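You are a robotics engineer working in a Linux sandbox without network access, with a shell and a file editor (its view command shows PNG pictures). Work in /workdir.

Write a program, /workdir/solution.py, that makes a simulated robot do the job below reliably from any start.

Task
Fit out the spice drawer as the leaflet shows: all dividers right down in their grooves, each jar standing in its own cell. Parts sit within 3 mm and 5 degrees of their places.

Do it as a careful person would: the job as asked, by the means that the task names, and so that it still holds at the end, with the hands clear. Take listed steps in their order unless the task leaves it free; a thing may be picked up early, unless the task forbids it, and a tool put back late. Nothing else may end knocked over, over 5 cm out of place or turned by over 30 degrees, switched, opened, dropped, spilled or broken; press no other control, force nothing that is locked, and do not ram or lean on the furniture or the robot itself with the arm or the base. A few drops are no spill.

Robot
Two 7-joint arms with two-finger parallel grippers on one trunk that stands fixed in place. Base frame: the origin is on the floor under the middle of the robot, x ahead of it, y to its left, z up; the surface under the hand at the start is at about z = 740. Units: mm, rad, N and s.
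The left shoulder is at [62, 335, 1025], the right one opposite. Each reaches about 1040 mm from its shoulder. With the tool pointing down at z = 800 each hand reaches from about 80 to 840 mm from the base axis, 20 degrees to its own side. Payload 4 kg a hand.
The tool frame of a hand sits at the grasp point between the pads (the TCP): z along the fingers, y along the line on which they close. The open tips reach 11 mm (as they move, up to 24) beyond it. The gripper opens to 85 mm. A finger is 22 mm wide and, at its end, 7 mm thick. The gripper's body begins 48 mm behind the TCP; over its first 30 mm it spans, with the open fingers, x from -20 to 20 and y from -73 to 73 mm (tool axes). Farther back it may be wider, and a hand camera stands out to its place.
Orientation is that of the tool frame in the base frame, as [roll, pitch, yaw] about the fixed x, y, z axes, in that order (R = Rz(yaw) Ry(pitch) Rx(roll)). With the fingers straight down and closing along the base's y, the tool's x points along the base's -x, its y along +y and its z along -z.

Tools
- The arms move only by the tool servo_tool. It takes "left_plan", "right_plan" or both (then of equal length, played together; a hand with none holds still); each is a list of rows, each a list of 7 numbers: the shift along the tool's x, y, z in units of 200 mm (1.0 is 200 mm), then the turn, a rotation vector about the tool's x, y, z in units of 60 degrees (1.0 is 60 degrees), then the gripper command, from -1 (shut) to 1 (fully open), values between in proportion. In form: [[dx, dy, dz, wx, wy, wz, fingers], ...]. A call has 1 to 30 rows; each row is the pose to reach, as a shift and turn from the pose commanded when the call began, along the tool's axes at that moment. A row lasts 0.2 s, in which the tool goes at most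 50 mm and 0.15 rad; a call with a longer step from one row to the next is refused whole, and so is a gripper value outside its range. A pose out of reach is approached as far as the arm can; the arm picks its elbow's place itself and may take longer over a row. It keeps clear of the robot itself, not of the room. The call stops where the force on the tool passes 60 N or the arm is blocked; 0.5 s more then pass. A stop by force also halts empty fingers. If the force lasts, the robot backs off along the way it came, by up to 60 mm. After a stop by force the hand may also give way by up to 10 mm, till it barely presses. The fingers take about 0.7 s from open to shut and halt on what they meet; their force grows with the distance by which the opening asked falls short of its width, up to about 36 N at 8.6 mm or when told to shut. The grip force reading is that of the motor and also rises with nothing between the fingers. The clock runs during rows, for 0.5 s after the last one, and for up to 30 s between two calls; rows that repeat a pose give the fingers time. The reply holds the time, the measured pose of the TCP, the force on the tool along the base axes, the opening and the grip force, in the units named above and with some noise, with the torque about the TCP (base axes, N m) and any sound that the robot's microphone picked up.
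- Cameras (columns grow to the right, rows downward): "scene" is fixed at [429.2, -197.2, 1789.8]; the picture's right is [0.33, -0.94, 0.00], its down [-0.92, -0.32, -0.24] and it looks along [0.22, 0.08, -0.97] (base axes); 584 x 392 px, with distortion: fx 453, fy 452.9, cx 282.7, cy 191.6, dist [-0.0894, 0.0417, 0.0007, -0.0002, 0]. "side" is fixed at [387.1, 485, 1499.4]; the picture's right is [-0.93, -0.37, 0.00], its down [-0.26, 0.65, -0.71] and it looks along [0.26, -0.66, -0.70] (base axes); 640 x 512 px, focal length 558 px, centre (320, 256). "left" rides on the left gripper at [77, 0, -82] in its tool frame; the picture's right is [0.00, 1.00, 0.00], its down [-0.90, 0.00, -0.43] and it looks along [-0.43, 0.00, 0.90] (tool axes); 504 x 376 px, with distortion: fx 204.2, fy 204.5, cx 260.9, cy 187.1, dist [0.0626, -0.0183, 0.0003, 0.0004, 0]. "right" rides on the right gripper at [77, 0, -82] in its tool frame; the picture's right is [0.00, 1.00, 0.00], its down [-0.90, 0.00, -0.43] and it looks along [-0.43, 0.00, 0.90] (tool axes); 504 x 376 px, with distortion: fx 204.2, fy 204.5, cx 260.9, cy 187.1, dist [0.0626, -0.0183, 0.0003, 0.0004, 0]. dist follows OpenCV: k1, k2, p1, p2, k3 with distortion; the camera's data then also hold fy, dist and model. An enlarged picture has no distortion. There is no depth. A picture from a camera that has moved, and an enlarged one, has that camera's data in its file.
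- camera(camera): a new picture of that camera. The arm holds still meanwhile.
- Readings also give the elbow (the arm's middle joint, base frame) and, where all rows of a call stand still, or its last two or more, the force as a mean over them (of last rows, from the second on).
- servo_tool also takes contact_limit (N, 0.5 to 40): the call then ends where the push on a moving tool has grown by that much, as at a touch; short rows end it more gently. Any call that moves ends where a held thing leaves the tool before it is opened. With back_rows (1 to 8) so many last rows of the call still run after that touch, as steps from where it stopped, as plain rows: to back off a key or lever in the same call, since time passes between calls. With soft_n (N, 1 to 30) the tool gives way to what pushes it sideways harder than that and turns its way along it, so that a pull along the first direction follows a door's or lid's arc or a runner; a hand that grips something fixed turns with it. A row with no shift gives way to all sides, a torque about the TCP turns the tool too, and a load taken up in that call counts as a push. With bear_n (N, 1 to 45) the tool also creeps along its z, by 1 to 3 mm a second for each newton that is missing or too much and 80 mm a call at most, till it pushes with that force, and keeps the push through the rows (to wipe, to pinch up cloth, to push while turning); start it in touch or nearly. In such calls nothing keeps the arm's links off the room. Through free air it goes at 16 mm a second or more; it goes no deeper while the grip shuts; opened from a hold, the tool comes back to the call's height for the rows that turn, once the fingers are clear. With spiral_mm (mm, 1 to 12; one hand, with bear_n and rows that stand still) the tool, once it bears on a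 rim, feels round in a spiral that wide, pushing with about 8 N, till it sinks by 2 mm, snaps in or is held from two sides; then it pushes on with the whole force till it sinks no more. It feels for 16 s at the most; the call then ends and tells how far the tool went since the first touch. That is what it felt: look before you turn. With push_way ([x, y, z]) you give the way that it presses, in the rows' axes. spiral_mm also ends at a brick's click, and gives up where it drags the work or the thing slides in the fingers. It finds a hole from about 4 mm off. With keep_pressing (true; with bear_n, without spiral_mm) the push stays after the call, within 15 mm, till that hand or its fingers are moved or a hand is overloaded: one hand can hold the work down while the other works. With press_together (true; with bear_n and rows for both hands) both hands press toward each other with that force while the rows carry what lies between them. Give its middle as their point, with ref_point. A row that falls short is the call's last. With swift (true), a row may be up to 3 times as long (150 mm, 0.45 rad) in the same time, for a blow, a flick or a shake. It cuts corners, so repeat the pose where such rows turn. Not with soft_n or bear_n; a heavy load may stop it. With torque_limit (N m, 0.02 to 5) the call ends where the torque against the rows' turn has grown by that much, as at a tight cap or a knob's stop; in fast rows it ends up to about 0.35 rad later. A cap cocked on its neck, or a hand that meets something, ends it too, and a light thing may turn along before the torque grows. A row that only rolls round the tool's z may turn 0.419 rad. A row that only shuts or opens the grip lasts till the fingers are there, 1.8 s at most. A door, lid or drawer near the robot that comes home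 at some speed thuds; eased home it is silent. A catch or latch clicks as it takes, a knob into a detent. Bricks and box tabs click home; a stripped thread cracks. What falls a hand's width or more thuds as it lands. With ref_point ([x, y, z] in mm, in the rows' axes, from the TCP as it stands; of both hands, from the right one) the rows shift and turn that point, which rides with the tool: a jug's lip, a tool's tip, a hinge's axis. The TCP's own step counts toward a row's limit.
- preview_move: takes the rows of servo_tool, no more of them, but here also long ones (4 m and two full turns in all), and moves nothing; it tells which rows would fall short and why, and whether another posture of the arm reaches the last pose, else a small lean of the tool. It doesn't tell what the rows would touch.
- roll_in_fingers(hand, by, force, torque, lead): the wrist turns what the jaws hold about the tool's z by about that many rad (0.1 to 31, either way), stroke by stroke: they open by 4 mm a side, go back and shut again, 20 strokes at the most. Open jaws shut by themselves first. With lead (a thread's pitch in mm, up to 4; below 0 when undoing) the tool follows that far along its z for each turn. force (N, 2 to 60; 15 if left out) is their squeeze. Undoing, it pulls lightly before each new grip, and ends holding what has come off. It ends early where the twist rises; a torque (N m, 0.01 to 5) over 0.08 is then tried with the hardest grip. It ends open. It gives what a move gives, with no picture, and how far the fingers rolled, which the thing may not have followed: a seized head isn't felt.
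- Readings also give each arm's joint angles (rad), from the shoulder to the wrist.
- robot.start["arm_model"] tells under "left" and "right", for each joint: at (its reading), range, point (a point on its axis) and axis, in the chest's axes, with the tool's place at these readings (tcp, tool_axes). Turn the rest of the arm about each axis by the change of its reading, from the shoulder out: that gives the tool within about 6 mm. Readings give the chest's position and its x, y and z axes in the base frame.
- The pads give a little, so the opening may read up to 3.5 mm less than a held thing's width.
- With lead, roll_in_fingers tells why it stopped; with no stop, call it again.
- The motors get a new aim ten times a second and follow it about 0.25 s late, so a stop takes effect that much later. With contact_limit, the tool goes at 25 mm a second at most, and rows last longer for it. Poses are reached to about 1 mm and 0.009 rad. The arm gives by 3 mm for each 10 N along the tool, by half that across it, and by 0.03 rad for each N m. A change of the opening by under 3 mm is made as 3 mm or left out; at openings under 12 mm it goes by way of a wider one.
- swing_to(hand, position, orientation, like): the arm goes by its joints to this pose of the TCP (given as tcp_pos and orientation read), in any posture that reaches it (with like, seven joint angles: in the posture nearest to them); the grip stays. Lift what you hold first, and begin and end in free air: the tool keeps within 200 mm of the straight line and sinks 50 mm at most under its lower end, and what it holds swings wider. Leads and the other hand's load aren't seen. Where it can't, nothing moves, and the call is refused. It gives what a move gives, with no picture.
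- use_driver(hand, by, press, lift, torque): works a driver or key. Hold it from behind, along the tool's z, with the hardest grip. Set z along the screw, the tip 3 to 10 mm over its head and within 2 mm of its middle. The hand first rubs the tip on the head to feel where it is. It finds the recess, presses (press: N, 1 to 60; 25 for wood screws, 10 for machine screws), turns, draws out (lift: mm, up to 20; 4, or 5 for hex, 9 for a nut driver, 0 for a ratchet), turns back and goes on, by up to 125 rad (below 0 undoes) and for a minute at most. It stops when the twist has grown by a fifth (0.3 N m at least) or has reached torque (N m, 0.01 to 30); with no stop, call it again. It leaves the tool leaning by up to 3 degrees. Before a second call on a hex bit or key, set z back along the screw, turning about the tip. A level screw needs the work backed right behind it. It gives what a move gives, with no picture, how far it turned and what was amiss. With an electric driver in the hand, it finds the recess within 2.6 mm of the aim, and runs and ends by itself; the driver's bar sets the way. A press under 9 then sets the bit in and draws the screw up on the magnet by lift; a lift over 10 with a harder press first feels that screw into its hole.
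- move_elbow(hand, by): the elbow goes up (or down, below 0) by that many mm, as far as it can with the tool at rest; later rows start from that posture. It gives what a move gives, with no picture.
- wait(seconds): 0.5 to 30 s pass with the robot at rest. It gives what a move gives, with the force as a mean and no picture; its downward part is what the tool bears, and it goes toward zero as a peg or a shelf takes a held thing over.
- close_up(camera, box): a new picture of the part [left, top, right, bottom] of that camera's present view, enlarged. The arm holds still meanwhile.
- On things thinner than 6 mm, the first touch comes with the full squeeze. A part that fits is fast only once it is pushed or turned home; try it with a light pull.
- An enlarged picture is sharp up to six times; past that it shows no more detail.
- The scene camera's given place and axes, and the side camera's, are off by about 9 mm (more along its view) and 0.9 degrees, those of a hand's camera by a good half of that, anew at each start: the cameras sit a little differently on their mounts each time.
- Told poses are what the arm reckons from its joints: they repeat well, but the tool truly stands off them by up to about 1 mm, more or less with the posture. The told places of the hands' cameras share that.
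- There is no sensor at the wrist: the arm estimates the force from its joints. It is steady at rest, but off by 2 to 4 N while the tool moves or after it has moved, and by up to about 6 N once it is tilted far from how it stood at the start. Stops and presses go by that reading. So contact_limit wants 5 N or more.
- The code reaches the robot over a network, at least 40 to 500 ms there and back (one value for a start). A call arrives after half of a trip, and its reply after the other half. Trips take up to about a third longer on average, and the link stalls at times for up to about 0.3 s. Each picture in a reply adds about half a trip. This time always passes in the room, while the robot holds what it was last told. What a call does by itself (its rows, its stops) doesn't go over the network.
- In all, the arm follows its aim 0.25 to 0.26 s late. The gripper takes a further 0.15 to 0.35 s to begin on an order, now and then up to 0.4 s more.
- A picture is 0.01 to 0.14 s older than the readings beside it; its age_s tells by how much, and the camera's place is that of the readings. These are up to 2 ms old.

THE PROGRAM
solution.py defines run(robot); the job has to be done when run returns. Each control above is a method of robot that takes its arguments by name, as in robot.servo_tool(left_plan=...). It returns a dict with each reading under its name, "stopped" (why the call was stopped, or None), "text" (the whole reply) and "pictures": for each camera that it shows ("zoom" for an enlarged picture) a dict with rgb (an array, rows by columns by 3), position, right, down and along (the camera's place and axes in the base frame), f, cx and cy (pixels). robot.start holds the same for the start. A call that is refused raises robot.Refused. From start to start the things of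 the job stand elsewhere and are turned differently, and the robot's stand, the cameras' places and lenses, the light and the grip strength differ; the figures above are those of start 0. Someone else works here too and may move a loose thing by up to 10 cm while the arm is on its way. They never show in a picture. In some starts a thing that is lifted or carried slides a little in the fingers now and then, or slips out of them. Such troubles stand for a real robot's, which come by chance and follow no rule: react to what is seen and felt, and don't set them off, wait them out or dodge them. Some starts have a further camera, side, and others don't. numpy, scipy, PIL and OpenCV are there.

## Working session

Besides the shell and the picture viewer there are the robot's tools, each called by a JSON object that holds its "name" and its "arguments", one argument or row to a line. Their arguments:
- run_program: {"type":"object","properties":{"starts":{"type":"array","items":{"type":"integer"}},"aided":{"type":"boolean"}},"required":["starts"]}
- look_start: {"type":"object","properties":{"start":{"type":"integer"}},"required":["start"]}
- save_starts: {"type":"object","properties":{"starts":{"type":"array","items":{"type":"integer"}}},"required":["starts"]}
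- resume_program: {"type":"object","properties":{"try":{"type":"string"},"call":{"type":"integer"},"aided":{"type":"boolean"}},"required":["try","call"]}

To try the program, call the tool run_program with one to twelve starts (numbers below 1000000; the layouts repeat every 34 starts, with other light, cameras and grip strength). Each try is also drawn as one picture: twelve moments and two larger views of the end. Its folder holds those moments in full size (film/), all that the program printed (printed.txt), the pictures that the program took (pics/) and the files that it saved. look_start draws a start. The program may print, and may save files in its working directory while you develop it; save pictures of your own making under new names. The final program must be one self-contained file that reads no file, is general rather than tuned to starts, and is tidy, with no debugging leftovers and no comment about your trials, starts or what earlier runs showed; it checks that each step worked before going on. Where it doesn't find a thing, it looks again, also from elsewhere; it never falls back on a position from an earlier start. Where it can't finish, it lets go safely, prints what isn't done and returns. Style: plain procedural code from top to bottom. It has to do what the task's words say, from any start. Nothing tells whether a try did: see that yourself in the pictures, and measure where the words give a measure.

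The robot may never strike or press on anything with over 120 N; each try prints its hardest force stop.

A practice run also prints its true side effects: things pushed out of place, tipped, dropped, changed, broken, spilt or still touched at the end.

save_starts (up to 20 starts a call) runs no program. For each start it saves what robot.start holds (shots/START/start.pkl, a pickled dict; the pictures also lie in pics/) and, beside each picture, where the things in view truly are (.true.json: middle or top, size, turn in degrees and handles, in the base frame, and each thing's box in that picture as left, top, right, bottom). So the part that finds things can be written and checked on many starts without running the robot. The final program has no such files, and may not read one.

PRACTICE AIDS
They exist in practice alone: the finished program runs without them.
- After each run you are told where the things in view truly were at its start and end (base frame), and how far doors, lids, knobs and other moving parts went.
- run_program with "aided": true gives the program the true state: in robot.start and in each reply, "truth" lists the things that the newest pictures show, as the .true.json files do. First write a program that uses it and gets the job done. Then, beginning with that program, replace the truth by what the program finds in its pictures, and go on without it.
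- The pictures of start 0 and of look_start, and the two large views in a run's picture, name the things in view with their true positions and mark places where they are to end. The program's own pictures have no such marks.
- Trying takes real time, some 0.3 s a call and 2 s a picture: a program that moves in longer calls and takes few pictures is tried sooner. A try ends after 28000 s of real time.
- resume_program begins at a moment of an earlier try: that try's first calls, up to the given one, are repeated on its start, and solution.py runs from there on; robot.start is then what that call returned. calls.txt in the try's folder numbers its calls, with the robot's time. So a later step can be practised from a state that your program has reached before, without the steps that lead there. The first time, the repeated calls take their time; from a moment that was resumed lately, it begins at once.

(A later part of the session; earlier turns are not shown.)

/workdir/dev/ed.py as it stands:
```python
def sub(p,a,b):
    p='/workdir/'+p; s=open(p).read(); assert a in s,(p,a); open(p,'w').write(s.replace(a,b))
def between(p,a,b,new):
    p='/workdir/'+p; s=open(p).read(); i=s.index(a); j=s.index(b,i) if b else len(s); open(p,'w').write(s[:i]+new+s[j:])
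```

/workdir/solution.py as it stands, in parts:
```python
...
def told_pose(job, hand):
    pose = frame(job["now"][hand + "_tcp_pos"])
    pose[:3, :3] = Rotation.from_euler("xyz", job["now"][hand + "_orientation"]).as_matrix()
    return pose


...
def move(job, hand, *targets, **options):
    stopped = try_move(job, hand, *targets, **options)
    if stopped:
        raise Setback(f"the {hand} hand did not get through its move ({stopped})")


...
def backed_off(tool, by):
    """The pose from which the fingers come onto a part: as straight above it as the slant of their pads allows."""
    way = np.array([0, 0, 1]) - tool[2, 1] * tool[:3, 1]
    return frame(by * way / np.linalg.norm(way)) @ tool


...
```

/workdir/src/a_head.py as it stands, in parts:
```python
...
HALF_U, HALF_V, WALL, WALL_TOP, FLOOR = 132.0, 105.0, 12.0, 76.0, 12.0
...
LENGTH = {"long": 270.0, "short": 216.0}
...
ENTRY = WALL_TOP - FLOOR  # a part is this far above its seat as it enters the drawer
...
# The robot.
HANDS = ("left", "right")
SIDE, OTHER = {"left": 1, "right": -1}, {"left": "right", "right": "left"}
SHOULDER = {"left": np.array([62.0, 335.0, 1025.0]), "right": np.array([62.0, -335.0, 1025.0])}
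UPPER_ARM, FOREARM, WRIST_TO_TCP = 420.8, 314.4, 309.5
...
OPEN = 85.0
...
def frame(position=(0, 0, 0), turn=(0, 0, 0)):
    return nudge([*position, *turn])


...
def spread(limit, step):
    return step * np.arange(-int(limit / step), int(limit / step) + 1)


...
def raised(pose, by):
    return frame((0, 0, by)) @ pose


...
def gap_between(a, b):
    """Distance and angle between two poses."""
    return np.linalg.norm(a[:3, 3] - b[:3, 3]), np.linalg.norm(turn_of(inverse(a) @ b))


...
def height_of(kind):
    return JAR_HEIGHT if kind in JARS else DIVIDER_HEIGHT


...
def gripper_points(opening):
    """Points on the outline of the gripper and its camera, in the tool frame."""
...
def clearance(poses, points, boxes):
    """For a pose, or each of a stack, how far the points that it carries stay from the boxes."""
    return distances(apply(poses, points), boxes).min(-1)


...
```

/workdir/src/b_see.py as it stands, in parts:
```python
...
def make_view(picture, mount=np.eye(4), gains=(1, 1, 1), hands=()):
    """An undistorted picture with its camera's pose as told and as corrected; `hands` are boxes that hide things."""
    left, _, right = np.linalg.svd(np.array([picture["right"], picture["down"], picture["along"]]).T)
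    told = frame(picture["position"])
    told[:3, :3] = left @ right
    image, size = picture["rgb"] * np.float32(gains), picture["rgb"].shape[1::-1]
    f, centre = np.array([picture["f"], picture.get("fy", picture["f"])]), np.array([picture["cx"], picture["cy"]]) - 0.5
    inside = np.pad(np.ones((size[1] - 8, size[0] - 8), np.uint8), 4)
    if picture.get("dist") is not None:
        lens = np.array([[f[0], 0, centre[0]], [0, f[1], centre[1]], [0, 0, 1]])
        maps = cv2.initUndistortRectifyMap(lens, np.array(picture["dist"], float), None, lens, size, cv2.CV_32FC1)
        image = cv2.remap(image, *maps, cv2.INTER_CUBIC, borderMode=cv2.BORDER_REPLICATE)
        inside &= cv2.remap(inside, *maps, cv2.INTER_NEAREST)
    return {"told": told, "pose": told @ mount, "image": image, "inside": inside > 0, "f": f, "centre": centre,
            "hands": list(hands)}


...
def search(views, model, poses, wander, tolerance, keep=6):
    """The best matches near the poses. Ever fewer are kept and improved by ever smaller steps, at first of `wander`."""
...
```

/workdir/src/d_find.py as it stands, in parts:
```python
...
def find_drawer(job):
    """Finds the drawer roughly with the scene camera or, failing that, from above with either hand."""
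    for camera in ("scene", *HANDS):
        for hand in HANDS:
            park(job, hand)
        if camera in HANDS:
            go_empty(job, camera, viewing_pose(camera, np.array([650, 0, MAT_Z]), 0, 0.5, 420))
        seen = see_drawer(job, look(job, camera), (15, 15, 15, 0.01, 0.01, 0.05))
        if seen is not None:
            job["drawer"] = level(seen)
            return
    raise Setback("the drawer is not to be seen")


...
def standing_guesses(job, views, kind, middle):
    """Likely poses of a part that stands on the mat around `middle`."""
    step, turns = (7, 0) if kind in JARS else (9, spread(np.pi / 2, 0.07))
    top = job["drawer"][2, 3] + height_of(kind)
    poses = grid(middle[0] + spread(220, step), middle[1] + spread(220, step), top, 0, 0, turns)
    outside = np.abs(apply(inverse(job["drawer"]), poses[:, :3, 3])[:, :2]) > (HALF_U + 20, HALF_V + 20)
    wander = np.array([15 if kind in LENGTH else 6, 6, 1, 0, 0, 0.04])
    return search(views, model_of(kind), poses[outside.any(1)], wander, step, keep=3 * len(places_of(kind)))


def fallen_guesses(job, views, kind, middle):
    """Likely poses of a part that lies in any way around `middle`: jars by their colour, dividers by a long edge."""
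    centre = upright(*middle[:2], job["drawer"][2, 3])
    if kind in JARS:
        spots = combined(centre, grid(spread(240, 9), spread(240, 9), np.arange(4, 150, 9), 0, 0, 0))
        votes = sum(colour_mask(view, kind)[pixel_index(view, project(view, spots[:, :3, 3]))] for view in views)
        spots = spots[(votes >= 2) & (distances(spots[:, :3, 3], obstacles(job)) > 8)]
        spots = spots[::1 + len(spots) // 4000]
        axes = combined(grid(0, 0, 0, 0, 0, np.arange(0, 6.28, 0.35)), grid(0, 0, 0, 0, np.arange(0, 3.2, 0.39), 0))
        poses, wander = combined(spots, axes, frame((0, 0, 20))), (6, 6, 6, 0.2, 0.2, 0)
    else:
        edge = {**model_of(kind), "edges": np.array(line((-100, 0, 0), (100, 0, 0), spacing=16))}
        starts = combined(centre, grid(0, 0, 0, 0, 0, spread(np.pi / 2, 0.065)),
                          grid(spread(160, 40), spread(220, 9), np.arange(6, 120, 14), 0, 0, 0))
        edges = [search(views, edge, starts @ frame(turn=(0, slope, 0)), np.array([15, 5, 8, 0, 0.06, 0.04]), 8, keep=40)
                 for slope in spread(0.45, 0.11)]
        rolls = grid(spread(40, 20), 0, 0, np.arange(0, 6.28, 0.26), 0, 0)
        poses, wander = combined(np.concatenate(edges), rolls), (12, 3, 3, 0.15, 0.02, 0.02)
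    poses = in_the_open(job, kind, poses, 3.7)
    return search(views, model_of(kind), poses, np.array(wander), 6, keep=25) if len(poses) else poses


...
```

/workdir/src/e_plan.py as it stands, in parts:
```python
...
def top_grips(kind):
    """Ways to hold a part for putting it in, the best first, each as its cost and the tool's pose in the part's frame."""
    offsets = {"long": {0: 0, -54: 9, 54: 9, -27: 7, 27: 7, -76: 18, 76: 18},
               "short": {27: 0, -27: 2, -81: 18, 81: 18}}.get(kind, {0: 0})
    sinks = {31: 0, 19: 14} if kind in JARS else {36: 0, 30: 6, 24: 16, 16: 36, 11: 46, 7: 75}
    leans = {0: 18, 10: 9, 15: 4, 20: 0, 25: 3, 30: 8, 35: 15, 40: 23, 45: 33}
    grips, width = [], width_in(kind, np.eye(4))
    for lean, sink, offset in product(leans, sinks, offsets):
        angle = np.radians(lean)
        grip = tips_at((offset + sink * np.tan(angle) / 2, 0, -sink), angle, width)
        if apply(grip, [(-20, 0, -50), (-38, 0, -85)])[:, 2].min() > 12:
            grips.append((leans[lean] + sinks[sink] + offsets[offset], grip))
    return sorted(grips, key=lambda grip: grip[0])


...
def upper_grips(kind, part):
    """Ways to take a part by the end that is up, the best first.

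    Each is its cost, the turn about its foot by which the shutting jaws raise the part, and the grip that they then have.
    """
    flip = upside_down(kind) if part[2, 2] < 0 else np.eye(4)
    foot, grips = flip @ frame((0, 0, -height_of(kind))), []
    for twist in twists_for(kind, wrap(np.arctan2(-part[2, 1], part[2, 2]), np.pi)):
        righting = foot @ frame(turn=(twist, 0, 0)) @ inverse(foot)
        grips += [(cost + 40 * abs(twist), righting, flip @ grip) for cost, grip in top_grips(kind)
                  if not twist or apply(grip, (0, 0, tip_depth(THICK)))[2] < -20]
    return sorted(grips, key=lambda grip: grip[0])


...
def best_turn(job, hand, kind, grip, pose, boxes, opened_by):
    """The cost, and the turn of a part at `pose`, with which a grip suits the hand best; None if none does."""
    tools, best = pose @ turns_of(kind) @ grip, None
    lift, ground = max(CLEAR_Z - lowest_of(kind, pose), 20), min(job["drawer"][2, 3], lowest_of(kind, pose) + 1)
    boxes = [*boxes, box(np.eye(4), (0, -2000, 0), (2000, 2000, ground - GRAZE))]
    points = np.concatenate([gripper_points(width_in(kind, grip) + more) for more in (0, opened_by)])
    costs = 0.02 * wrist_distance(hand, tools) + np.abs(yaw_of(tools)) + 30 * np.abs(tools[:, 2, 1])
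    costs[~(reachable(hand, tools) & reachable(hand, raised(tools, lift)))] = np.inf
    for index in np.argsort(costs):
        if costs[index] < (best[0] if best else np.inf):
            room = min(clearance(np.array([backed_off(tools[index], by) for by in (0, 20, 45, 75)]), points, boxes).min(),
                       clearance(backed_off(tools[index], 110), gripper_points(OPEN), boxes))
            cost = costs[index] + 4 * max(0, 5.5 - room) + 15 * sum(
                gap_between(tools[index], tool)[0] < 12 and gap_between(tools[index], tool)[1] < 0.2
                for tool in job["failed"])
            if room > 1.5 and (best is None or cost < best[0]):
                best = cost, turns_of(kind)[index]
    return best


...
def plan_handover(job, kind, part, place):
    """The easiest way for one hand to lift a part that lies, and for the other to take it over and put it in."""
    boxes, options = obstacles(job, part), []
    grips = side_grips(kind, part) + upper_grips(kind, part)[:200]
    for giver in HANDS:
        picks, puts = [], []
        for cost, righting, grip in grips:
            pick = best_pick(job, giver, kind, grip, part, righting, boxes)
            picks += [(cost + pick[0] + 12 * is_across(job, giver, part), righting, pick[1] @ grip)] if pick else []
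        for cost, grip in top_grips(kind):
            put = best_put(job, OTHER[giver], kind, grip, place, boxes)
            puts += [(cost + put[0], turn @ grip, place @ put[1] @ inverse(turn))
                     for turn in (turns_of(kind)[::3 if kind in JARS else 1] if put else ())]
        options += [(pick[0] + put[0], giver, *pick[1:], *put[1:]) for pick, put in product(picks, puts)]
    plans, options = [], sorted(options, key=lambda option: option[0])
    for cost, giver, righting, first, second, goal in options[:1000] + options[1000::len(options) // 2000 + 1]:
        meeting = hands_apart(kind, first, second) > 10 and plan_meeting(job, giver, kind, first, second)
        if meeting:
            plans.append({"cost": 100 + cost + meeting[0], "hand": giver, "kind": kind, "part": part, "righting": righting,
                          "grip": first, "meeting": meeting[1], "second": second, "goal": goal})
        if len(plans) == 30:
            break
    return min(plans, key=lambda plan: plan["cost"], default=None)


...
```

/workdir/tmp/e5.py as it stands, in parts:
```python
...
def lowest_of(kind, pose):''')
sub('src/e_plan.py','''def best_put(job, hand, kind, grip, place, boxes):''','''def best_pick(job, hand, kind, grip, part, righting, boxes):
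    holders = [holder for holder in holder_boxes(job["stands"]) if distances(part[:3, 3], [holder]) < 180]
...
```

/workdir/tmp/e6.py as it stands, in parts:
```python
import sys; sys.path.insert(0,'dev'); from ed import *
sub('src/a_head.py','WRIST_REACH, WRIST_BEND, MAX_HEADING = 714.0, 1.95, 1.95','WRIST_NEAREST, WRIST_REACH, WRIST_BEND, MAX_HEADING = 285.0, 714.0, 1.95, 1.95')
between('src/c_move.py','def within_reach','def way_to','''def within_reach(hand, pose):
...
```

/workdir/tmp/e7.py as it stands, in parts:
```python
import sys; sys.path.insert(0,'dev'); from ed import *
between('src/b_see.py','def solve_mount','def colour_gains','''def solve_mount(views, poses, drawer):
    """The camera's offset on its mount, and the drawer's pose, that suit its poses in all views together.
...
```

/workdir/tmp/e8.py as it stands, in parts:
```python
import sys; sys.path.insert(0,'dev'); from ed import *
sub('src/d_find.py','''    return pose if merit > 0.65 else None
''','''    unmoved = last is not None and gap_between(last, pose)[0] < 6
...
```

```bash
cd /workdir && cat src/g_job.py; cat dev/dbg.py dev/plain.py dev/inj.py
```

```text
# ---------------------------------------------------------------- the drawer

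def plan_push(job, way):
    """The hand, its pose and its opening with which two fingers against a wall slide the drawer along `way`."""
    sides = [job["drawer"] @ upright(0, 0, WALL_TOP, quarter * np.pi / 2) for quarter in range(4)]
    ahead = int(np.argmax([side[:3, 0] @ way for side in sides]))
    behind = (ahead + 2) % 4
    inner, opening = (HALF_V, OPEN) if ahead % 2 else (HALF_U, 52.0)
    outer = -PANEL_FRONT if behind == 3 else inner + WALL
    options = []
    for hand, face, depth, lean, flip in product(HANDS, (inner, -outer), (28, 15), (0, 0.15, 0.3), (0, np.pi)):
        pose = sides[ahead] @ tips_at((face - 11 - depth * lean - PUSH_GAP, 0, -depth), lean, opening, flip)
        ends = pose, frame(way) @ pose
        room = min(clearance(pose, gripper_points(opening), obstacles(job)),
                   clearance(ends[1], gripper_points(opening), [part_box(*part) for part in job["loose"]]))
        if room > 3 and reachable(hand, raised(np.array(ends), depth + 25)).all():
            cost = wrist_distance(hand, pose) + 400 * lean + 100 * (face < 0) - 3 * depth
            options.append((cost, hand, pose, opening))
    if not options:
        raise Setback("no hand can slide the drawer")
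    return min(options, key=lambda option: option[0])[1:] + (sides[ahead][:3, 0],)


def slide_drawer(job, stand, tolerance):
    """Slides the drawer over the mat to within `tolerance` of a stand."""
    for _ in range(5):
        way = (stand - job["drawer"])[:3, 3] * (1, 1, 0)
        if np.linalg.norm(way) < tolerance:
            return
        hand, pose, opening, ahead = plan_push(job, way)
        along = way @ ahead * ahead
        aside = (way - along) * min(1, 0.3 * np.linalg.norm(along) / (np.linalg.norm(way - along) + 1e-6))
        park(job, OTHER[hand])
        before = job["drawer"]
        measure_drawer(job, hand)
        if gap_between(before, job["drawer"])[0] < 4:
            go_empty(job, hand, at_height(pose, over_drawer(job)[2] + 25 + tip_depth(opening)))
            set_jaws(job, hand, opening)
            if not try_move(job, hand, pose, step=10, contact_limit=10):
                touching = frame((PUSH_GAP + 1) * ahead) @ pose
                pushed = frame(along + aside + PUSH_GIVE * ahead) @ touching
                try_move(job, hand, touching, pushed, step=5, contact_limit=30)
                move(job, hand, frame(-5 * ahead) @ told_pose(job, hand))
                job["drawer"] = frame((told_pose(job, hand) - pose)[:3, 3] * (1, 1, 0)) @ job["drawer"]
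            move(job, hand, within_reach(hand, raised(job["aim"][hand], 70)), step=15)
            measure_drawer(job, hand)
    raise Setback("the drawer does not slide to where it should")


# ---------------------------------------------------------------- fitting a part

def grips(job, hand, kind, grip):
    """Whether the fingers have halted at the width of the part."""
    return max(0, width_in(kind, grip) - SQUEEZE) + 1.3 < width_of(job, hand) < width_in(kind, grip) + 3


def is_holding(job):
    return job["holder"] is not None and grips(job, job["holder"], *job["held"])


def close_on(job, hand, kind, part, grip):
    """Brings the open jaws round a part and shuts them. If that fails, the same grip is shunned from then on."""
    tool = part @ grip
    job["failed"].append(tool)
    move(job, hand, tool, step=10, contact_limit=10)
    set_jaws(job, hand, max(0, width_in(kind, grip) - SQUEEZE))
    if not grips(job, hand, kind, grip):
        raise Setback("the fingers have missed the part")
    job["failed"].pop()
    shift = (inverse(told_pose(job, hand)) @ tool)[:3, 3] * (1, 0, 1)
    job["holder"], job["held"] = hand, (kind, frame(shift) @ inverse(grip))


def pick_up(job, plan):
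    """Takes a loose part, looking on the way down whether it is still there, and lifts it off."""
    hand, kind, part, righting, grip = (plan[key] for key in ("hand", "kind", "part", "righting", "grip"))
    (park if is_across(job, hand, part) or is_astray(job, kind, part) else watch)(job, OTHER[hand])
    go_empty(job, hand, within_reach(hand, backed_off(part @ righting @ grip, 110)))
    part = look_closely(job, hand, kind, part)
    set_jaws(job, hand, width_in(kind, grip) + play_for(righting))
    settle(job, hand, backed_off(part @ righting @ grip, 55))
    part = look_closely(job, hand, kind, part)
    close_on(job, hand, kind, part @ righting, grip)
    job["loose"], job["taken_from"] = [(name, pose) for name, pose in job["loose"] if pose is not part], part
    move(job, hand, raised(job["aim"][hand], 25), step=12)


def low_road(job, hand):
    """Poses that take a held jar low over the mat up to the drawer: one that falls from high up rolls away."""
    kind, held = job["held"]
    height = lowest_of(kind, job["aim"][hand] @ held) - MAT_Z
    if kind not in JARS or height > JAR_LIFT:
        return []
    start = raised(job["aim"][hand], JAR_LIFT - height)
    way = (job["drawer"] - start)[:3, 3] * (1, 1, 0)
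    poses = np.array([frame(share * way) @ start for share in np.linspace(0, 1, 50)])
    room = np.minimum(clearance(poses, gripper_points(2 * JAR_RADIUS), obstacles(job)),
                      clearance(poses @ held, body_points(kind), obstacles(job)) - JAR_RADIUS)
    free = (room > min(room[0] - 1, 18)) & reachable(hand, poses) & reachable(hand, raised(poses, 90))
    return [start, poses[max(free.argmin() - 1, 0)]]


def hand_over(job, plan):
    """Passes the held part, above the drawer, to the other hand, which takes it by its top."""
    giver, taker, kind, grip = plan["hand"], OTHER[plan["hand"]], plan["kind"], plan["second"]
    move(job, giver, *way_to(job, giver, plan["meeting"] @ plan["grip"], low_road(job, giver)))
    go_empty(job, taker, plan["meeting"] @ grip @ frame((0, 0, -110)))
    set_jaws(job, taker, width_in(kind, grip) + HANDOVER_PLAY)
    part = locate_held(job, [look(job, hand) for hand in HANDS])
    if hands_apart(kind, inverse(job["held"][1]), grip) < 4 or not reachable(taker, part @ grip):
        raise Setback("the other hand cannot take the part as it is held")
    settle(job, taker, part @ grip @ frame((0, 0, -60)))
    close_on(job, taker, kind, locate_held(job, [look(job, hand) for hand in HANDS]), grip)
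    set_jaws(job, giver, width_of(job, giver) + HANDOVER_PLAY)
    move(job, giver, job["aim"][giver] @ frame((0, 0, -90)), step=15)
    park(job, giver)
    watch(job, giver)


def seat_for(job, hand, goal):
    """The hand's pose at which the part, as it now sits in the fingers, is home."""
    kind, held = job["held"]
    seat = job["drawer"] @ goal @ inverse(held)
    lowest = raised(seat, hover_of(kind, inverse(held)))
    if (clearance(lowest, gripper_points(width_in(kind, held)), obstacles(job)) < -1
            or abs(yaw_of(seat)) > MAX_HEADING + 0.5 or wrist_distance(hand, raised(seat, ENTRY)) > WRIST_REACH + 12):
        raise Setback("the part cannot be put in as it is held")
    return seat


def line_up(job, hand, goal):
    """Brings the held part exactly over its place, just above the drawer's rim."""
    kind, was_close = job["held"][0], False
    ends = [(end * LENGTH.get(kind, 0) / 2, 0, -height_of(kind)) for end in (-1, 1)]
    for _ in range(6):
        pose = measure_held(job, hand)
        seat = seat_for(job, hand, goal)
        miss = np.abs(apply(inverse(job["drawer"] @ goal) @ pose, ends) - ends)
        job["aim"][hand] = told_pose(job, hand)
        if miss[:, :2].max() > 8:
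            high = raised(seat, CLEAR_Z - MAT_Z - FLOOR)
            move(job, hand, raised(job["aim"][hand], max(0, CLEAR_Z - apply(pose, ends)[:, 2].min())), high, step=20)
            was_close = False
            continue
        settle(job, hand, raised(seat, ENTRY + 7), apply(job["held"][1], ends))
        if was_close:
            return
        was_close = True
    raise Setback("the part does not come to rest over its place")


def press_home(job, hand, seat):
    """Pushes the held part down until it bears, or as far as the fingers fit. Returns whether it has got there."""
    hover = hover_of(job["held"][0], inverse(job["held"][1]))
    for aside in (0, 0, 1, -1):
        across = frame(aside * seat[:3, 1])
        try_move(job, hand, across @ raised(seat, hover or -9), step=5, contact_limit=13)
        short_by = (told_pose(job, hand) - seat)[2, 3] - hover
        dbg("  pressed", short_by, hover)  #DBG
        if short_by < 2.5 or not is_holding(job):
            break
    return short_by < 3.5 and is_holding(job)


def put_in(job, hand, goal):
    """Lowers the held part into its place, checking that it has entered before it is pushed on."""
    kind = job["held"][0]
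    for _ in range(4):
        line_up(job, hand, goal)
        try_move(job, hand, raised(job["aim"][hand], -19 if kind in LENGTH else -27), step=2.5, contact_limit=20)
        pose = measure_held(job, hand)
        offset = inverse(job["drawer"] @ goal) @ pose
        dbg("  mouth", six(offset))  #DBG
        if offset[2, 3] < ENTRY - 4 and np.linalg.norm(offset[:2, 3]) < 4 and offset[2, 2] > np.cos(0.035):
            job["aim"][hand] = told_pose(job, hand)
            seat = seat_for(job, hand, goal)
            if press_home(job, hand, seat):
                return
        rise = job["drawer"][2, 3] + FLOOR + ENTRY + 25 - (told_pose(job, hand) @ job["held"][1])[2, 3] + height_of(kind)
        move(job, hand, raised(told_pose(job, hand), rise), step=10)
    raise Setback("the part does not go home")


def release(job, hand):
    try_move(job, hand, raised(told_pose(job, hand), 0.5))
    set_jaws(job, hand, min(OPEN, width_of(job, hand) + 9))
    if job["holder"] == hand:
        job["holder"] = job["held"] = None


def withdraw(job, hand):
    try_move(job, hand, backed_off(job["aim"][hand], 55), step=15)


def centre_jar(job, hand, kind, place):
    """Takes a jar that stands off the middle of its cell, between the open fingers, again and sets it right."""
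    for _ in range(3):
        offset = pose_in_place(job, work_views(job, hand, kind, job["drawer"] @ place), kind, place)
        if offset is None or np.linalg.norm(offset[:2, 3]) < 1.3 or abs(offset[2, 3]) > SEATED:
            return
        held = inverse(told_pose(job, hand)) @ job["drawer"] @ place @ frame(offset[:3, 3])
        held[1, 3] = 0
        job["aim"][hand] = told_pose(job, hand)
        set_jaws(job, hand, 2 * JAR_RADIUS - SQUEEZE)
        job["holder"], job["held"] = hand, (kind, held)
        seat = job["drawer"] @ place @ inverse(held)
        settle(job, hand, raised(seat, 3))
        try_move(job, hand, raised(job["aim"][hand], -9), step=2, contact_limit=6)
        release(job, hand)


def put_down(job):
    """Stands the held part where one of its kind stood, or else lays it where it was taken from or where it is."""
    hand, (kind, held) = job["holder"], job["held"]
    spots = np.array([pose for name, pose in job["stands"] if name == kind]).reshape(-1, 4, 4)
    spots = sorted(in_the_open(job, kind, spots, -12), key=lambda spot: gap_between(spot, job["taken_from"])[0])
    for spot in [*spots, job["taken_from"]]:
        choice = best_turn(job, hand, kind, inverse(held), spot, obstacles(job), 8)
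        if choice:
            above = raised(spot @ choice[1] @ inverse(held), 35)
            if not try_move(job, hand, *way_to(job, hand, above)):
                settle(job, hand, above)
            break
    height = lowest_of(kind, told_pose(job, hand) @ held) - TABLE_Z
    try_move(job, hand, raised(job["aim"][hand], -height - 5), step=5, contact_limit=10)
    release(job, hand)
    withdraw(job, hand)


def fit_part(job, kind, place):
    """Fills one place with a loose part of its kind."""
    plan = plan_step(job, kind, place)
    if plan is None:
        raise Setback(f"no {kind} part can be taken to its place")
    job["tag"] = "pick " + kind; dbg_plan(job, plan)  #DBG
    hand = OTHER[plan["hand"]] if "meeting" in plan else plan["hand"]
    if job["measured by"] != hand:
        watch(job, OTHER[hand])
        measure_drawer(job, hand)
    pick_up(job, plan)
    if "meeting" in plan:
        job["tag"] = "pass " + kind  #DBG
        hand_over(job, plan)
    job["tag"] = "held " + kind  #DBG
    above = raised(seat_for(job, hand, plan["goal"]), CLEAR_Z - MAT_Z - FLOOR)
    dbg_inject(job, hand, kind, above)  #DBG
    move(job, hand, *way_to(job, hand, above, low_road(job, hand)))
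    put_in(job, hand, plan["goal"])
    release(job, hand)
    if kind in JARS:
        job["tag"] = "centre " + kind  #DBG
        centre_jar(job, hand, kind, place)
    withdraw(job, hand)
    job["tag"] = "after " + kind  #DBG
    if not is_seated(job, drawer_views(job, hand), kind, place):
        raise Setback(f"the {kind} part does not sit in its place")
    job["fitted"].append((kind, place))
    if len(job["fitted"]) > job["most fitted"]:
        job["most fitted"], job["setbacks"] = len(job["fitted"]), 0
    dbg_seated(job, kind, place)  #DBG


# ---------------------------------------------------------------- the job

def new_job(robot):
    job = {"robot": robot, "now": robot.start, "jaws": dict.fromkeys(HANDS, OPEN), "setbacks": 0, "most fitted": 0, "failed": [],
           "drawer": None, "measured by": None, "home": None, "stands": [], "loose": [], "fitted": [], "holder": None, "held": None,
           "mount": dict.fromkeys((*HANDS, "scene"), np.eye(4)), "calibrated": set(),
           "gains": dict.fromkeys((*HANDS, "scene"), np.ones(3)),
           "lens": {hand: make_view(robot.start["pictures"][hand]) for hand in HANDS}}
    job["aim"] = {hand: told_pose(job, hand) for hand in HANDS}
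    for hand in HANDS:
        job["lens"][hand]["pose"] = inverse(job["aim"][hand]) @ job["lens"][hand]["pose"]
    dbg_start(job)  #DBG
    return job


def clear_hands(job):
    """Puts down what is held, and takes both hands off the work and out to the sides."""
    if not is_holding(job):
        job["holder"] = job["held"] = None
    for hand in HANDS:
        if hand != job["holder"] and job["jaws"][hand] < OPEN:
            release(job, hand)
            withdraw(job, hand)
            park(job, hand)
    if job["holder"] is not None:
        put_down(job)
    for hand in HANDS:
        park(job, hand)


def take_stock(job):
    """Finds the drawer and all parts afresh."""
    job["tag"] = "find"  #DBG
    find_drawer(job)
    job["tag"] = "calib"  #DBG
    if len(job["calibrated"]) == len(HANDS):
        hand = HANDS[job["setbacks"] % 2]
        park(job, OTHER[hand])
        measure_drawer(job, hand)
    for hand in HANDS:
        if hand not in job["calibrated"]:
            calibrate(job, hand)
    if job["home"] is None:
        job["home"] = job["drawer"]
    job["tag"] = "survey"  #DBG
    survey(job)
    dbg("missing", missing_kinds(job))  #DBG
    job["stands"] += [(kind, pose) for kind, pose in job["loose"] if not is_astray(job, kind, pose)
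                      and all(gap_between(pose, other)[0] > 20 for _, other in job["stands"])]


def check_drawer(job):
    """Looks from both sides whether every part sits in its place.

    One that doesn't is to be fitted again, unless it is a long divider, which the short ones hold down.
    """
    job["tag"] = "check"  #DBG
    doubtful = job["fitted"]
    for hand in HANDS:
        if doubtful:
            views = drawer_views(job, hand)
            doubtful = [step for step in doubtful if not is_seated(job, views, *step)]
    if doubtful:
        job["fitted"] = [step for step in job["fitted"]
                         if step[0] == "long" or all(step is not other for other in doubtful)]
        raise Setback(f"a {doubtful[0][0]} part does not sit in its place")


def fit_out(job):
    """Does what is left of the job, beginning with a fresh look at everything."""
    clear_hands(job)
    take_stock(job)
    job["tag"] = "slide"  #DBG
    stand = job["drawer"] if missing_kinds(job) or is_loaded(job) else plan_drawer(job)
    if stand is not job["drawer"]:
        slide_drawer(job, stand, 10)
        if any(is_astray(job, *part) for part in job["loose"]):
            survey(job)
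    while steps_left(job):
        fit_part(job, *steps_left(job)[0])
    job["tag"] = "back"  #DBG
    slide_drawer(job, job["home"], 25)
    check_drawer(job)
    clear_hands(job)


def slide_back(job):
    if job["home"] is not None:
        slide_drawer(job, job["home"], 25)


def attempt(job, work):
    """Does a piece of work. Returns whether it got through."""
    try:
        work(job)
    except (Setback, job["robot"].Refused) as trouble:
        print(f"Setback: {trouble}.")
        dbg_trouble(job)  #DBG
        job["setbacks"] += 1
        return False
    return True


def run(robot):
    job = new_job(robot)
    while job["setbacks"] < MAX_SETBACKS:
        if attempt(job, fit_out):
            print("The drawer is fitted out.")
            dbg_dump(job)  #DBG
            return
    if attempt(job, clear_hands):
        attempt(job, slide_back)
    attempt(job, clear_hands)
    left = [kind + (" jar" if kind in JARS else " divider") for kind, _ in steps_left(job)]
    print("Not done:", ", ".join(left) or "sliding the drawer back and checking it")
    dbg_dump(job)  #DBG

import pickle
LOG, SEEN = [], {}
def dbg(*a):
    print(*[np.round(x, 2).tolist() if isinstance(x, (np.ndarray, float, np.floating)) else x for x in a])
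def six(p):
    return np.r_[p[:3, 3], np.degrees(turn_of(p))]
def dbg_move(job, hand, poses, options):
    r = job["now"]; p = told_pose(job, hand); e = inverse(poses[-1]) @ p
    extra = {k: v for k, v in r.items() if k not in job["robot"].start and "joints allow" not in k and "mean force" not in k and "stopped" not in k and k not in ("pictures", "truth")}
    dbg("   mv", hand[0], r["time"], np.round(p[:3, 3], 1), "hlc", np.round(np.degrees(angles_of(p))).astype(int), "err", np.round(p[:3, 3] - poses[-1][:3, 3], 1), np.round(turn_of(e) * 1000).astype(int), "F", r[hand + "_contact_force"], "w", r[hand + "_gripper_width"], "q", np.round(r[hand + "_joint angles"], 1), options.get("contact_limit", ""), (r["stopped"] or "")[:70], str(extra or "")[:200])
    if "truth" in r: job["truth"] = r["truth"]; dbg_track(job)
def dbg_pic(job, camera, picture, reply):
    if "truth" in reply: job["truth"] = reply["truth"]; dbg_track(job)
    LOG.append(dict(camera=camera, pic=picture, time=job["now"]["time"], tag=job.get("tag"), truth=reply.get("truth"), mount=job["mount"].get(camera), gains=job["gains"][camera], tool={h: told_pose(job, h) for h in HANDS}, width={h: width_of(job, h) for h in HANDS}, drawer=job.get("drawer"), fitted=list(job["fitted"]), loose=list(job["loose"]), held=job.get("held"), holder=job.get("holder")))
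    print("   pic", len(LOG) - 1, camera, job.get("tag"))
def dbg_final(ts):
    d = [t for t in ts if t["name"] == "spice drawer"]
    if not d: return print("FINAL no drawer")
    D = upright(*d[0]["centre"][:2], MAT_Z, np.radians(d[0]["yaw"])) @ frame((0, 20, 0))
    parts = [(t["name"].split()[0], np.array(t["centre"], float), t) for t in ts if t["name"].split()[0] in KINDS]
    def offs(D):
        return [min((apply(inverse(D), c) - middle_of(k, p) for p in places_of(k)), key=np.linalg.norm) for k, c, t in parts]
    def f(x):
        o = offs(D @ upright(x[0], x[1], 0, x[2] / 100))
        return [v[1] if k == "long" else v[0] for v, (k, c, t) in zip(o, parts) if k in LENGTH and np.linalg.norm(v) < 6] + list(x * (1, 1, 0.7))
    x = least_squares(f, np.zeros(3)).x
    o = offs(D @ upright(x[0], x[1], 0, x[2] / 100))
    worst = max(np.linalg.norm(v) for v in o)
    print("FINAL", "OK" if len(o) == 11 and worst < 3 and max(t["tilt"] for k, c, t in parts) < 4 else "BAD", len(o), " ".join(f"{k[0]}{np.linalg.norm(v):.1f}" + (f"({v[0]:.1f},{v[1]:.1f})" if k in JARS else "") + (f"/t{t['tilt']}" if t["tilt"] else "") for v, (k, c, t) in zip(o, parts)))
def dbg_dump(job):
    if job.get("truth"): dbg_final(job["robot"].camera(camera="scene")["truth"])
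    pickle.dump(LOG, open("log.pkl", "wb")); print("END", job["now"]["time"]); print(" " * 3000)
def dbg_start(job):
    if RESUMED:
        for t in job["robot"].camera(camera="scene").get("truth", []):
            if "board" in t["name"]: job["home"] = upright(*t["centre"][:2], MAT_Z); print("HOME", t["centre"])
        job["jaws"] = {h: OPEN if width_of(job, h) > 80 else width_of(job, h) for h in HANDS}
    job["truth"] = job["robot"].start.get("truth"); job["dice"] = np.random.default_rng(int(abs(job["now"]["left_tcp_pos"][0]) * 10) + SALT)
def dbg_trouble(job):
    print("TROUBLE", job["now"]["time"], job.get("tag")); pickle.dump(LOG, open("log.pkl", "wb"))
INJECT, SALT = {}, 0
def dbg_inject(job, hand, kind, above):
    key = "jar" if kind in JARS else kind
    n = job.setdefault("count", {}); step = (key, len(job["fitted"])); n[step] = n.get(step, 0) + 1
    if n[step] == 1 and job["dice"].random() < INJECT.get(key, 0):
        poses = [job["aim"][hand]]
        for target in way_to(job, hand, above, low_road(job, hand)):
            start = poses[-1]; distance, angle = gap_between(start, target)
            turn, count = turn_of(inverse(start) @ target), int(max(distance / 35, angle / 0.12)) + 1
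            for share in np.arange(1, count + 1) / count:
                poses.append(frame(share * (target[:3, 3] - start[:3, 3])) @ start @ frame(turn=share * turn))
        k = int(job["dice"].random() ** 1.5 * min(len(poses) - 1, 26)); poses = (poses[1:] + [poses[-1]] * 4)[:k + 4]; rows = []
        for i, pose in enumerate(poses):
            st = inverse(job["aim"][hand]) @ pose
            rows.append([float(v) for v in (*st[:3, 3] / 200, *turn_of(st) / (np.pi / 3), 2 * (job["jaws"][hand] if i < k else width_in(*job["held"]) + 5) / OPEN - 1)])
        job["now"] = job["robot"].servo_tool(**{hand + "_plan": rows}); job["aim"][hand] = told_pose(job, hand)
        set_jaws(job, hand, job["jaws"][hand])
        print("INJECTED", kind, k, "at", np.round(poses[k][:3, 3])); raise Setback("injected drop")
def true_near(job, kind, c):
    ts = [t for t in job.get("truth") or [] if t["name"].startswith(kind)]
    return min(ts, key=lambda t: np.linalg.norm(t["centre"] - c), default=None)
def true_err(job, kind, pose):
    t = true_near(job, kind, middle_of(kind, pose))
    if t is None: return ""
    return "true " + str(np.round((t["centre"] - middle_of(kind, pose)) @ pose[:3, :3], 1).tolist()) + f" tilt {t['tilt']}"
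def dbg_drawer(job, pose, share):
    if pose is None: return dbg("  drawer none")
    t = [t for t in job.get("truth") or [] if t["name"] == "spice drawer"]
    err = six(inverse(upright(*t[0]["centre"][:2], MAT_Z, np.radians(t[0]["yaw"])) @ frame((0, 20, 0))) @ pose) if t else ""
    dbg("  drawer", share, "vs last", np.round(six(inverse(job["drawer"]) @ pose), 1) if job["drawer"] is not None else "", "vs true", np.round(err, 1) if t else "")
def dbg_part(job, what, kind, pose, share):
    dbg(" ", what, kind, np.round(six(pose), 1), share, true_err(job, kind, pose))
def dbg_held(job, hand, kind, was, pose, kept, moved):
    dbg("  held", kind, "change", np.round(six(inverse(was) @ pose), 1), kept, moved, true_err(job, kind, pose))
def dbg_plan(job, plan):
    g = plan["grip"]
    dbg("==", plan["kind"], plan["hand"], "cost", plan["cost"], "tips", np.round(apply(g, (0, 0, tip_depth(width_in(plan["kind"], g))))), "hlc", np.round(np.degrees(angles_of(plan["part"] @ g))), *(["MEET", *[np.round(np.r_[(plan["meeting"] @ x)[:3, 3], np.degrees(angles_of(plan["meeting"] @ x))]) for x in (g, plan["second"])]] if "meeting" in plan else []))
def dbg_seated(job, kind, place):
    dbg("SEATED", kind, job["now"]["time"], true_err(job, kind, job["drawer"] @ place))
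def dbg_track(job):
    held = job.get("held")
    for t in job["truth"]:
        c = np.array(t["centre"], float)
        if held and t["name"].startswith(held[0]):
            want = told_pose(job, job["holder"]) @ held[1] @ frame((0, 0, -height_of(held[0]) / 2))
            if np.linalg.norm(want[:3, 3] - c) < 30:
                d = apply(inverse(want), c); tilt = np.degrees(np.arccos(min(1, want[2, 2])))
                if np.linalg.norm(d) > 3.5 or abs(t["tilt"] - tilt) > 2: dbg("   !INHAND", t["name"], np.round(d, 1), "tilt", t["tilt"])
                SEEN.setdefault(t["name"], []).append(c)
                continue
        old = SEEN.setdefault(t["name"], [])
        if not any(np.linalg.norm(o - c) < 3.5 for o in old):
            if old and (("divider" not in t["name"]) or len(old) >= (3 if "long" in t["name"] else 4)): dbg("   !CHANGED", t["name"], t["centre"], "yaw", t["yaw"], "tilt", t["tilt"], t["foot_top_z"], "from", min(old, key=lambda o: np.linalg.norm(o - c)))
            old.append(c)
real_run = run
def run(robot):
    pictures = robot.start.setdefault("pictures", {})
    for hand in HANDS:
        if hand not in pictures:
            pictures[hand] = robot.camera(camera=hand)["pictures"][hand]
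            RESUMED.append(1)
    real_run(robot)
RESUMED = []


INJECT = {"long": 0.5, "short": 0.4}
SALT = 3
MAX_SETBACKS = 4
```

```bash
cd /workdir && cp -r src old/src_031 && cat dev/ed.py && cat > final.sh <<'EOF'
#!/bin/sh
cd /workdir && cat src/*.py | grep -v '#DBG' > solution.py && python3 -c "import solution" && wc -l solution.py && awk 'length>120{print FILENAME": "FNR": "length}' solution.py
EOF
chmod +x final.sh && ./final.sh; python3 -m pyflakes solution.py 2>&1 | head; cat sum.sh ev.sh sh.sh; ls runs/031_start75
```

```text
def sub(p,a,b):
    p='/workdir/'+p; s=open(p).read(); assert a in s,(p,a); open(p,'w').write(s.replace(a,b))
def between(p,a,b,new):
    p='/workdir/'+p; s=open(p).read(); i=s.index(a); j=s.index(b,i) if b else len(s); open(p,'w').write(s[:i]+new+s[j:])
1735 solution.py
solution.py: 375: 121
solution.py: 968: 121
solution.py: 1150: 122
solution.py: 1173: 122
solution.py: 1229: 122
solution.py: 1313: 123
solution.py: 1554: 121
solution.py: 1634: 129
solution.py: 1635: 132
python3.13: No module named pyflakes
#!/bin/sh
for r in /workdir/runs/$1_*; do echo "=== $(basename $r) $(grep -c SEATED $r/printed.txt) seated $(grep -E '^END' $r/printed.txt)"; /workdir/sh.sh $(basename $r) ${2:-170} | grep -E "^(TROUBLE|Setback|INJ|FINAL|Not|Trace|.*Error|.*MEET|SWING)"; done
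#!/bin/sh
# ev.sh RUNDIR : the events of a recovery
/workdir/sh.sh $1 ${2:-140} | grep -E "^(== |  found|  close|missing|TRO|Set|   !|INJ|FINAL|Not|Trace|.*Error|HOME|END|SEATED)" | python3 -c "
import sys,re
for l in sys.stdin:
    if re.match(r'  (found|close)',l) and l.rstrip().endswith('tilt 0'):
        e=eval(re.search(r'true (\[.*\])',l).group(1))
        if max(map(abs,e))<4: continue
    if l.startswith('==') and float(l.split()[4])<56: continue
    if l.startswith('SEATED'): print(l.split()[1][0].upper(),end=' '); continue
    if 'INHAND' in l and 'jar' in l and l.rstrip().endswith('tilt 0'): continue
    print(l,end='')
"
#!/bin/sh
grep -v "^ *$" /workdir/runs/$1/printed.txt | grep -vE "^   (pic|mv)" | sed 's/, /,/g' | cut -c1-${2:-150}
calls.txt
film
film.png
log.pkl
pics
printed.txt
solution.py
```

```bash
cd /workdir && python3 - <<'EOF'
import sys; sys.path.insert(0,'dev')
from ed import *
sub('src/b_see.py','''    f, centre = np.array([picture["f"], picture.get("fy", picture["f"])]), np.array([picture["cx"], picture["cy"]]) - 0.5
''','''    f = np.array([picture["f"], picture.get("fy", picture["f"])])
    centre = np.array([picture["cx"], picture["cy"]]) - 0.5
''')
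sub('src/d_find.py','''        edges = [search(views, edge, starts @ frame(turn=(0, slope, 0)), np.array([15, 5, 8, 0, 0.06, 0.04]), 8, keep=40)
                 for slope in spread(0.45, 0.11)]
''','''        edges = [search(views, edge, starts @ frame(turn=(0, slope, 0)), (15, 5, 8, 0, 0.06, 0.04), 8, keep=40)
                 for slope in spread(0.45, 0.11)]
''')
sub('src/d_find.py','poses, np.array(wander), 6, keep=25)','poses, wander, 6, keep=25)')
sub('src/d_find.py','wander = np.array([15 if kind in LENGTH else 6, 6, 1, 0, 0, 0.04])','wander = (15 if kind in LENGTH else 6, 6, 1, 0, 0, 0.04)')
sub('src/e_plan.py','''"""Ways to hold a part for putting it in, the best first, each as its cost and the tool's pose in the part's frame."""''','''"""Ways to hold a part for putting it in, the best first, each as its cost and the tool's pose on the part."""''')
sub('src/e_plan.py','''Each is its cost, the turn about its foot by which the shutting jaws raise the part, and the grip that they then have.''','''Each is its cost, the turn about its foot by which the shutting jaws raise the part, and their grip on it then.''')
sub('src/e_plan.py','''            room = min(clearance(np.array([backed_off(tools[index], by) for by in (0, 20, 45, 75)]), points, boxes).min(),
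                       clearance(backed_off(tools[index], 110), gripper_points(OPEN), boxes))
            cost = costs[index] + 4 * max(0, 5.5 - room) + 15 * sum(
                gap_between(tools[index], tool)[0] < 12 and gap_between(tools[index], tool)[1] < 0.2
                for tool in job["failed"])
''','''            approach = np.array([backed_off(tools[index], by) for by in (0, 20, 45, 75, 110)])
            room = min(clearance(approach[:-1], points, boxes).min(),
                       clearance(approach[-1], gripper_points(OPEN), boxes))
            failures = sum(np.less(gap_between(tools[index], tool), (12, 0.2)).all() for tool in job["failed"])
            cost = costs[index] + 4 * max(0, 5.5 - room) + 15 * failures
''')
sub('src/e_plan.py','''            plans.append({"cost": 100 + cost + meeting[0], "hand": giver, "kind": kind, "part": part, "righting": righting,
                          "grip": first, "meeting": meeting[1], "second": second, "goal": goal})
''','''            plans.append({"cost": 100 + cost + meeting[0], "hand": giver, "kind": kind, "part": part,
                          "righting": righting, "grip": first, "meeting": meeting[1], "second": second, "goal": goal})
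''')
sub('src/g_job.py','''        rise = job["drawer"][2, 3] + FLOOR + ENTRY + 25 - (told_pose(job, hand) @ job["held"][1])[2, 3] + height_of(kind)
        move(job, hand, raised(told_pose(job, hand), rise), step=10)
''','''        above_seat = (told_pose(job, hand) @ job["held"][1] - job["drawer"] @ goal)[2, 3]
        move(job, hand, raised(told_pose(job, hand), ENTRY + 25 - above_seat), step=10)
''')
between('src/g_job.py','    job = {"robot": robot','    job["aim"] = {','''    """All that is known about the robot and the kit."""
    job = {"robot": robot, "now": robot.start, "jaws": dict.fromkeys(HANDS, OPEN), "holder": None, "held": None,
           "lens": {hand: make_view(robot.start["pictures"][hand]) for hand in HANDS}, "calibrated": set(),
           "mount": dict.fromkeys(CAMERAS, np.eye(4)), "gains": dict.fromkeys(CAMERAS, np.ones(3)),
           "drawer": None, "home": None, "measured by": None, "stands": [], "loose": [], "fitted": [],
           "taken from": None, "failed": [], "setbacks": 0, "most fitted": 0}
''')
sub('src/g_job.py','job["taken_from"]','job["taken from"]')
sub('src/a_head.py','HANDS = ("left", "right")\n','HANDS = ("left", "right")\nCAMERAS = ("scene", *HANDS)\n')
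sub('src/d_find.py','for camera in ("scene", *HANDS):','for camera in CAMERAS:')
EOF
./final.sh
python3 - <<'EOF'
import ast,re
s=open('/workdir/solution.py').read()
t=ast.parse(s)
names=[n.name for n in t.body if isinstance(n,(ast.FunctionDef,ast.ClassDef))]
for n in t.body:
    if isinstance(n,ast.Assign):
        for x in ast.walk(n.targets[0]):
            if isinstance(x,ast.Name): names.append(x.id)
for n in names:
    if len(re.findall(r'\b'+n+r'\b',s))<2: print('unused',n)
# unused locals / undefined names
import builtins,symtable
top=symtable.symtable(s,'s','exec')
g={x.get_name() for x in top.get_symbols()}
def walk(t):
    for x in t.get_symbols():
        if x.is_global() and x.get_name() not in g and not hasattr(builtins,x.get_name()): print('undef',t.get_name(),x.get_name())
    for c in t.get_children(): walk(c)
walk(top)
for f in t.body:
    if isinstance(f,ast.FunctionDef):
        st={x.id for x in ast.walk(f) if isinstance(x,ast.Name) and isinstance(x.ctx,ast.Store)}|{a.arg for a in f.args.args}
        ld={x.id for x in ast.walk(f) if isinstance(x,ast.Name) and isinstance(x.ctx,ast.Load)}
        if st-ld-{'_'}: print(f.name,st-ld)
EOF
grep -n "dbg\|tag\|truth" solution.py
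```

```text
1738 solution.py
unused run
```

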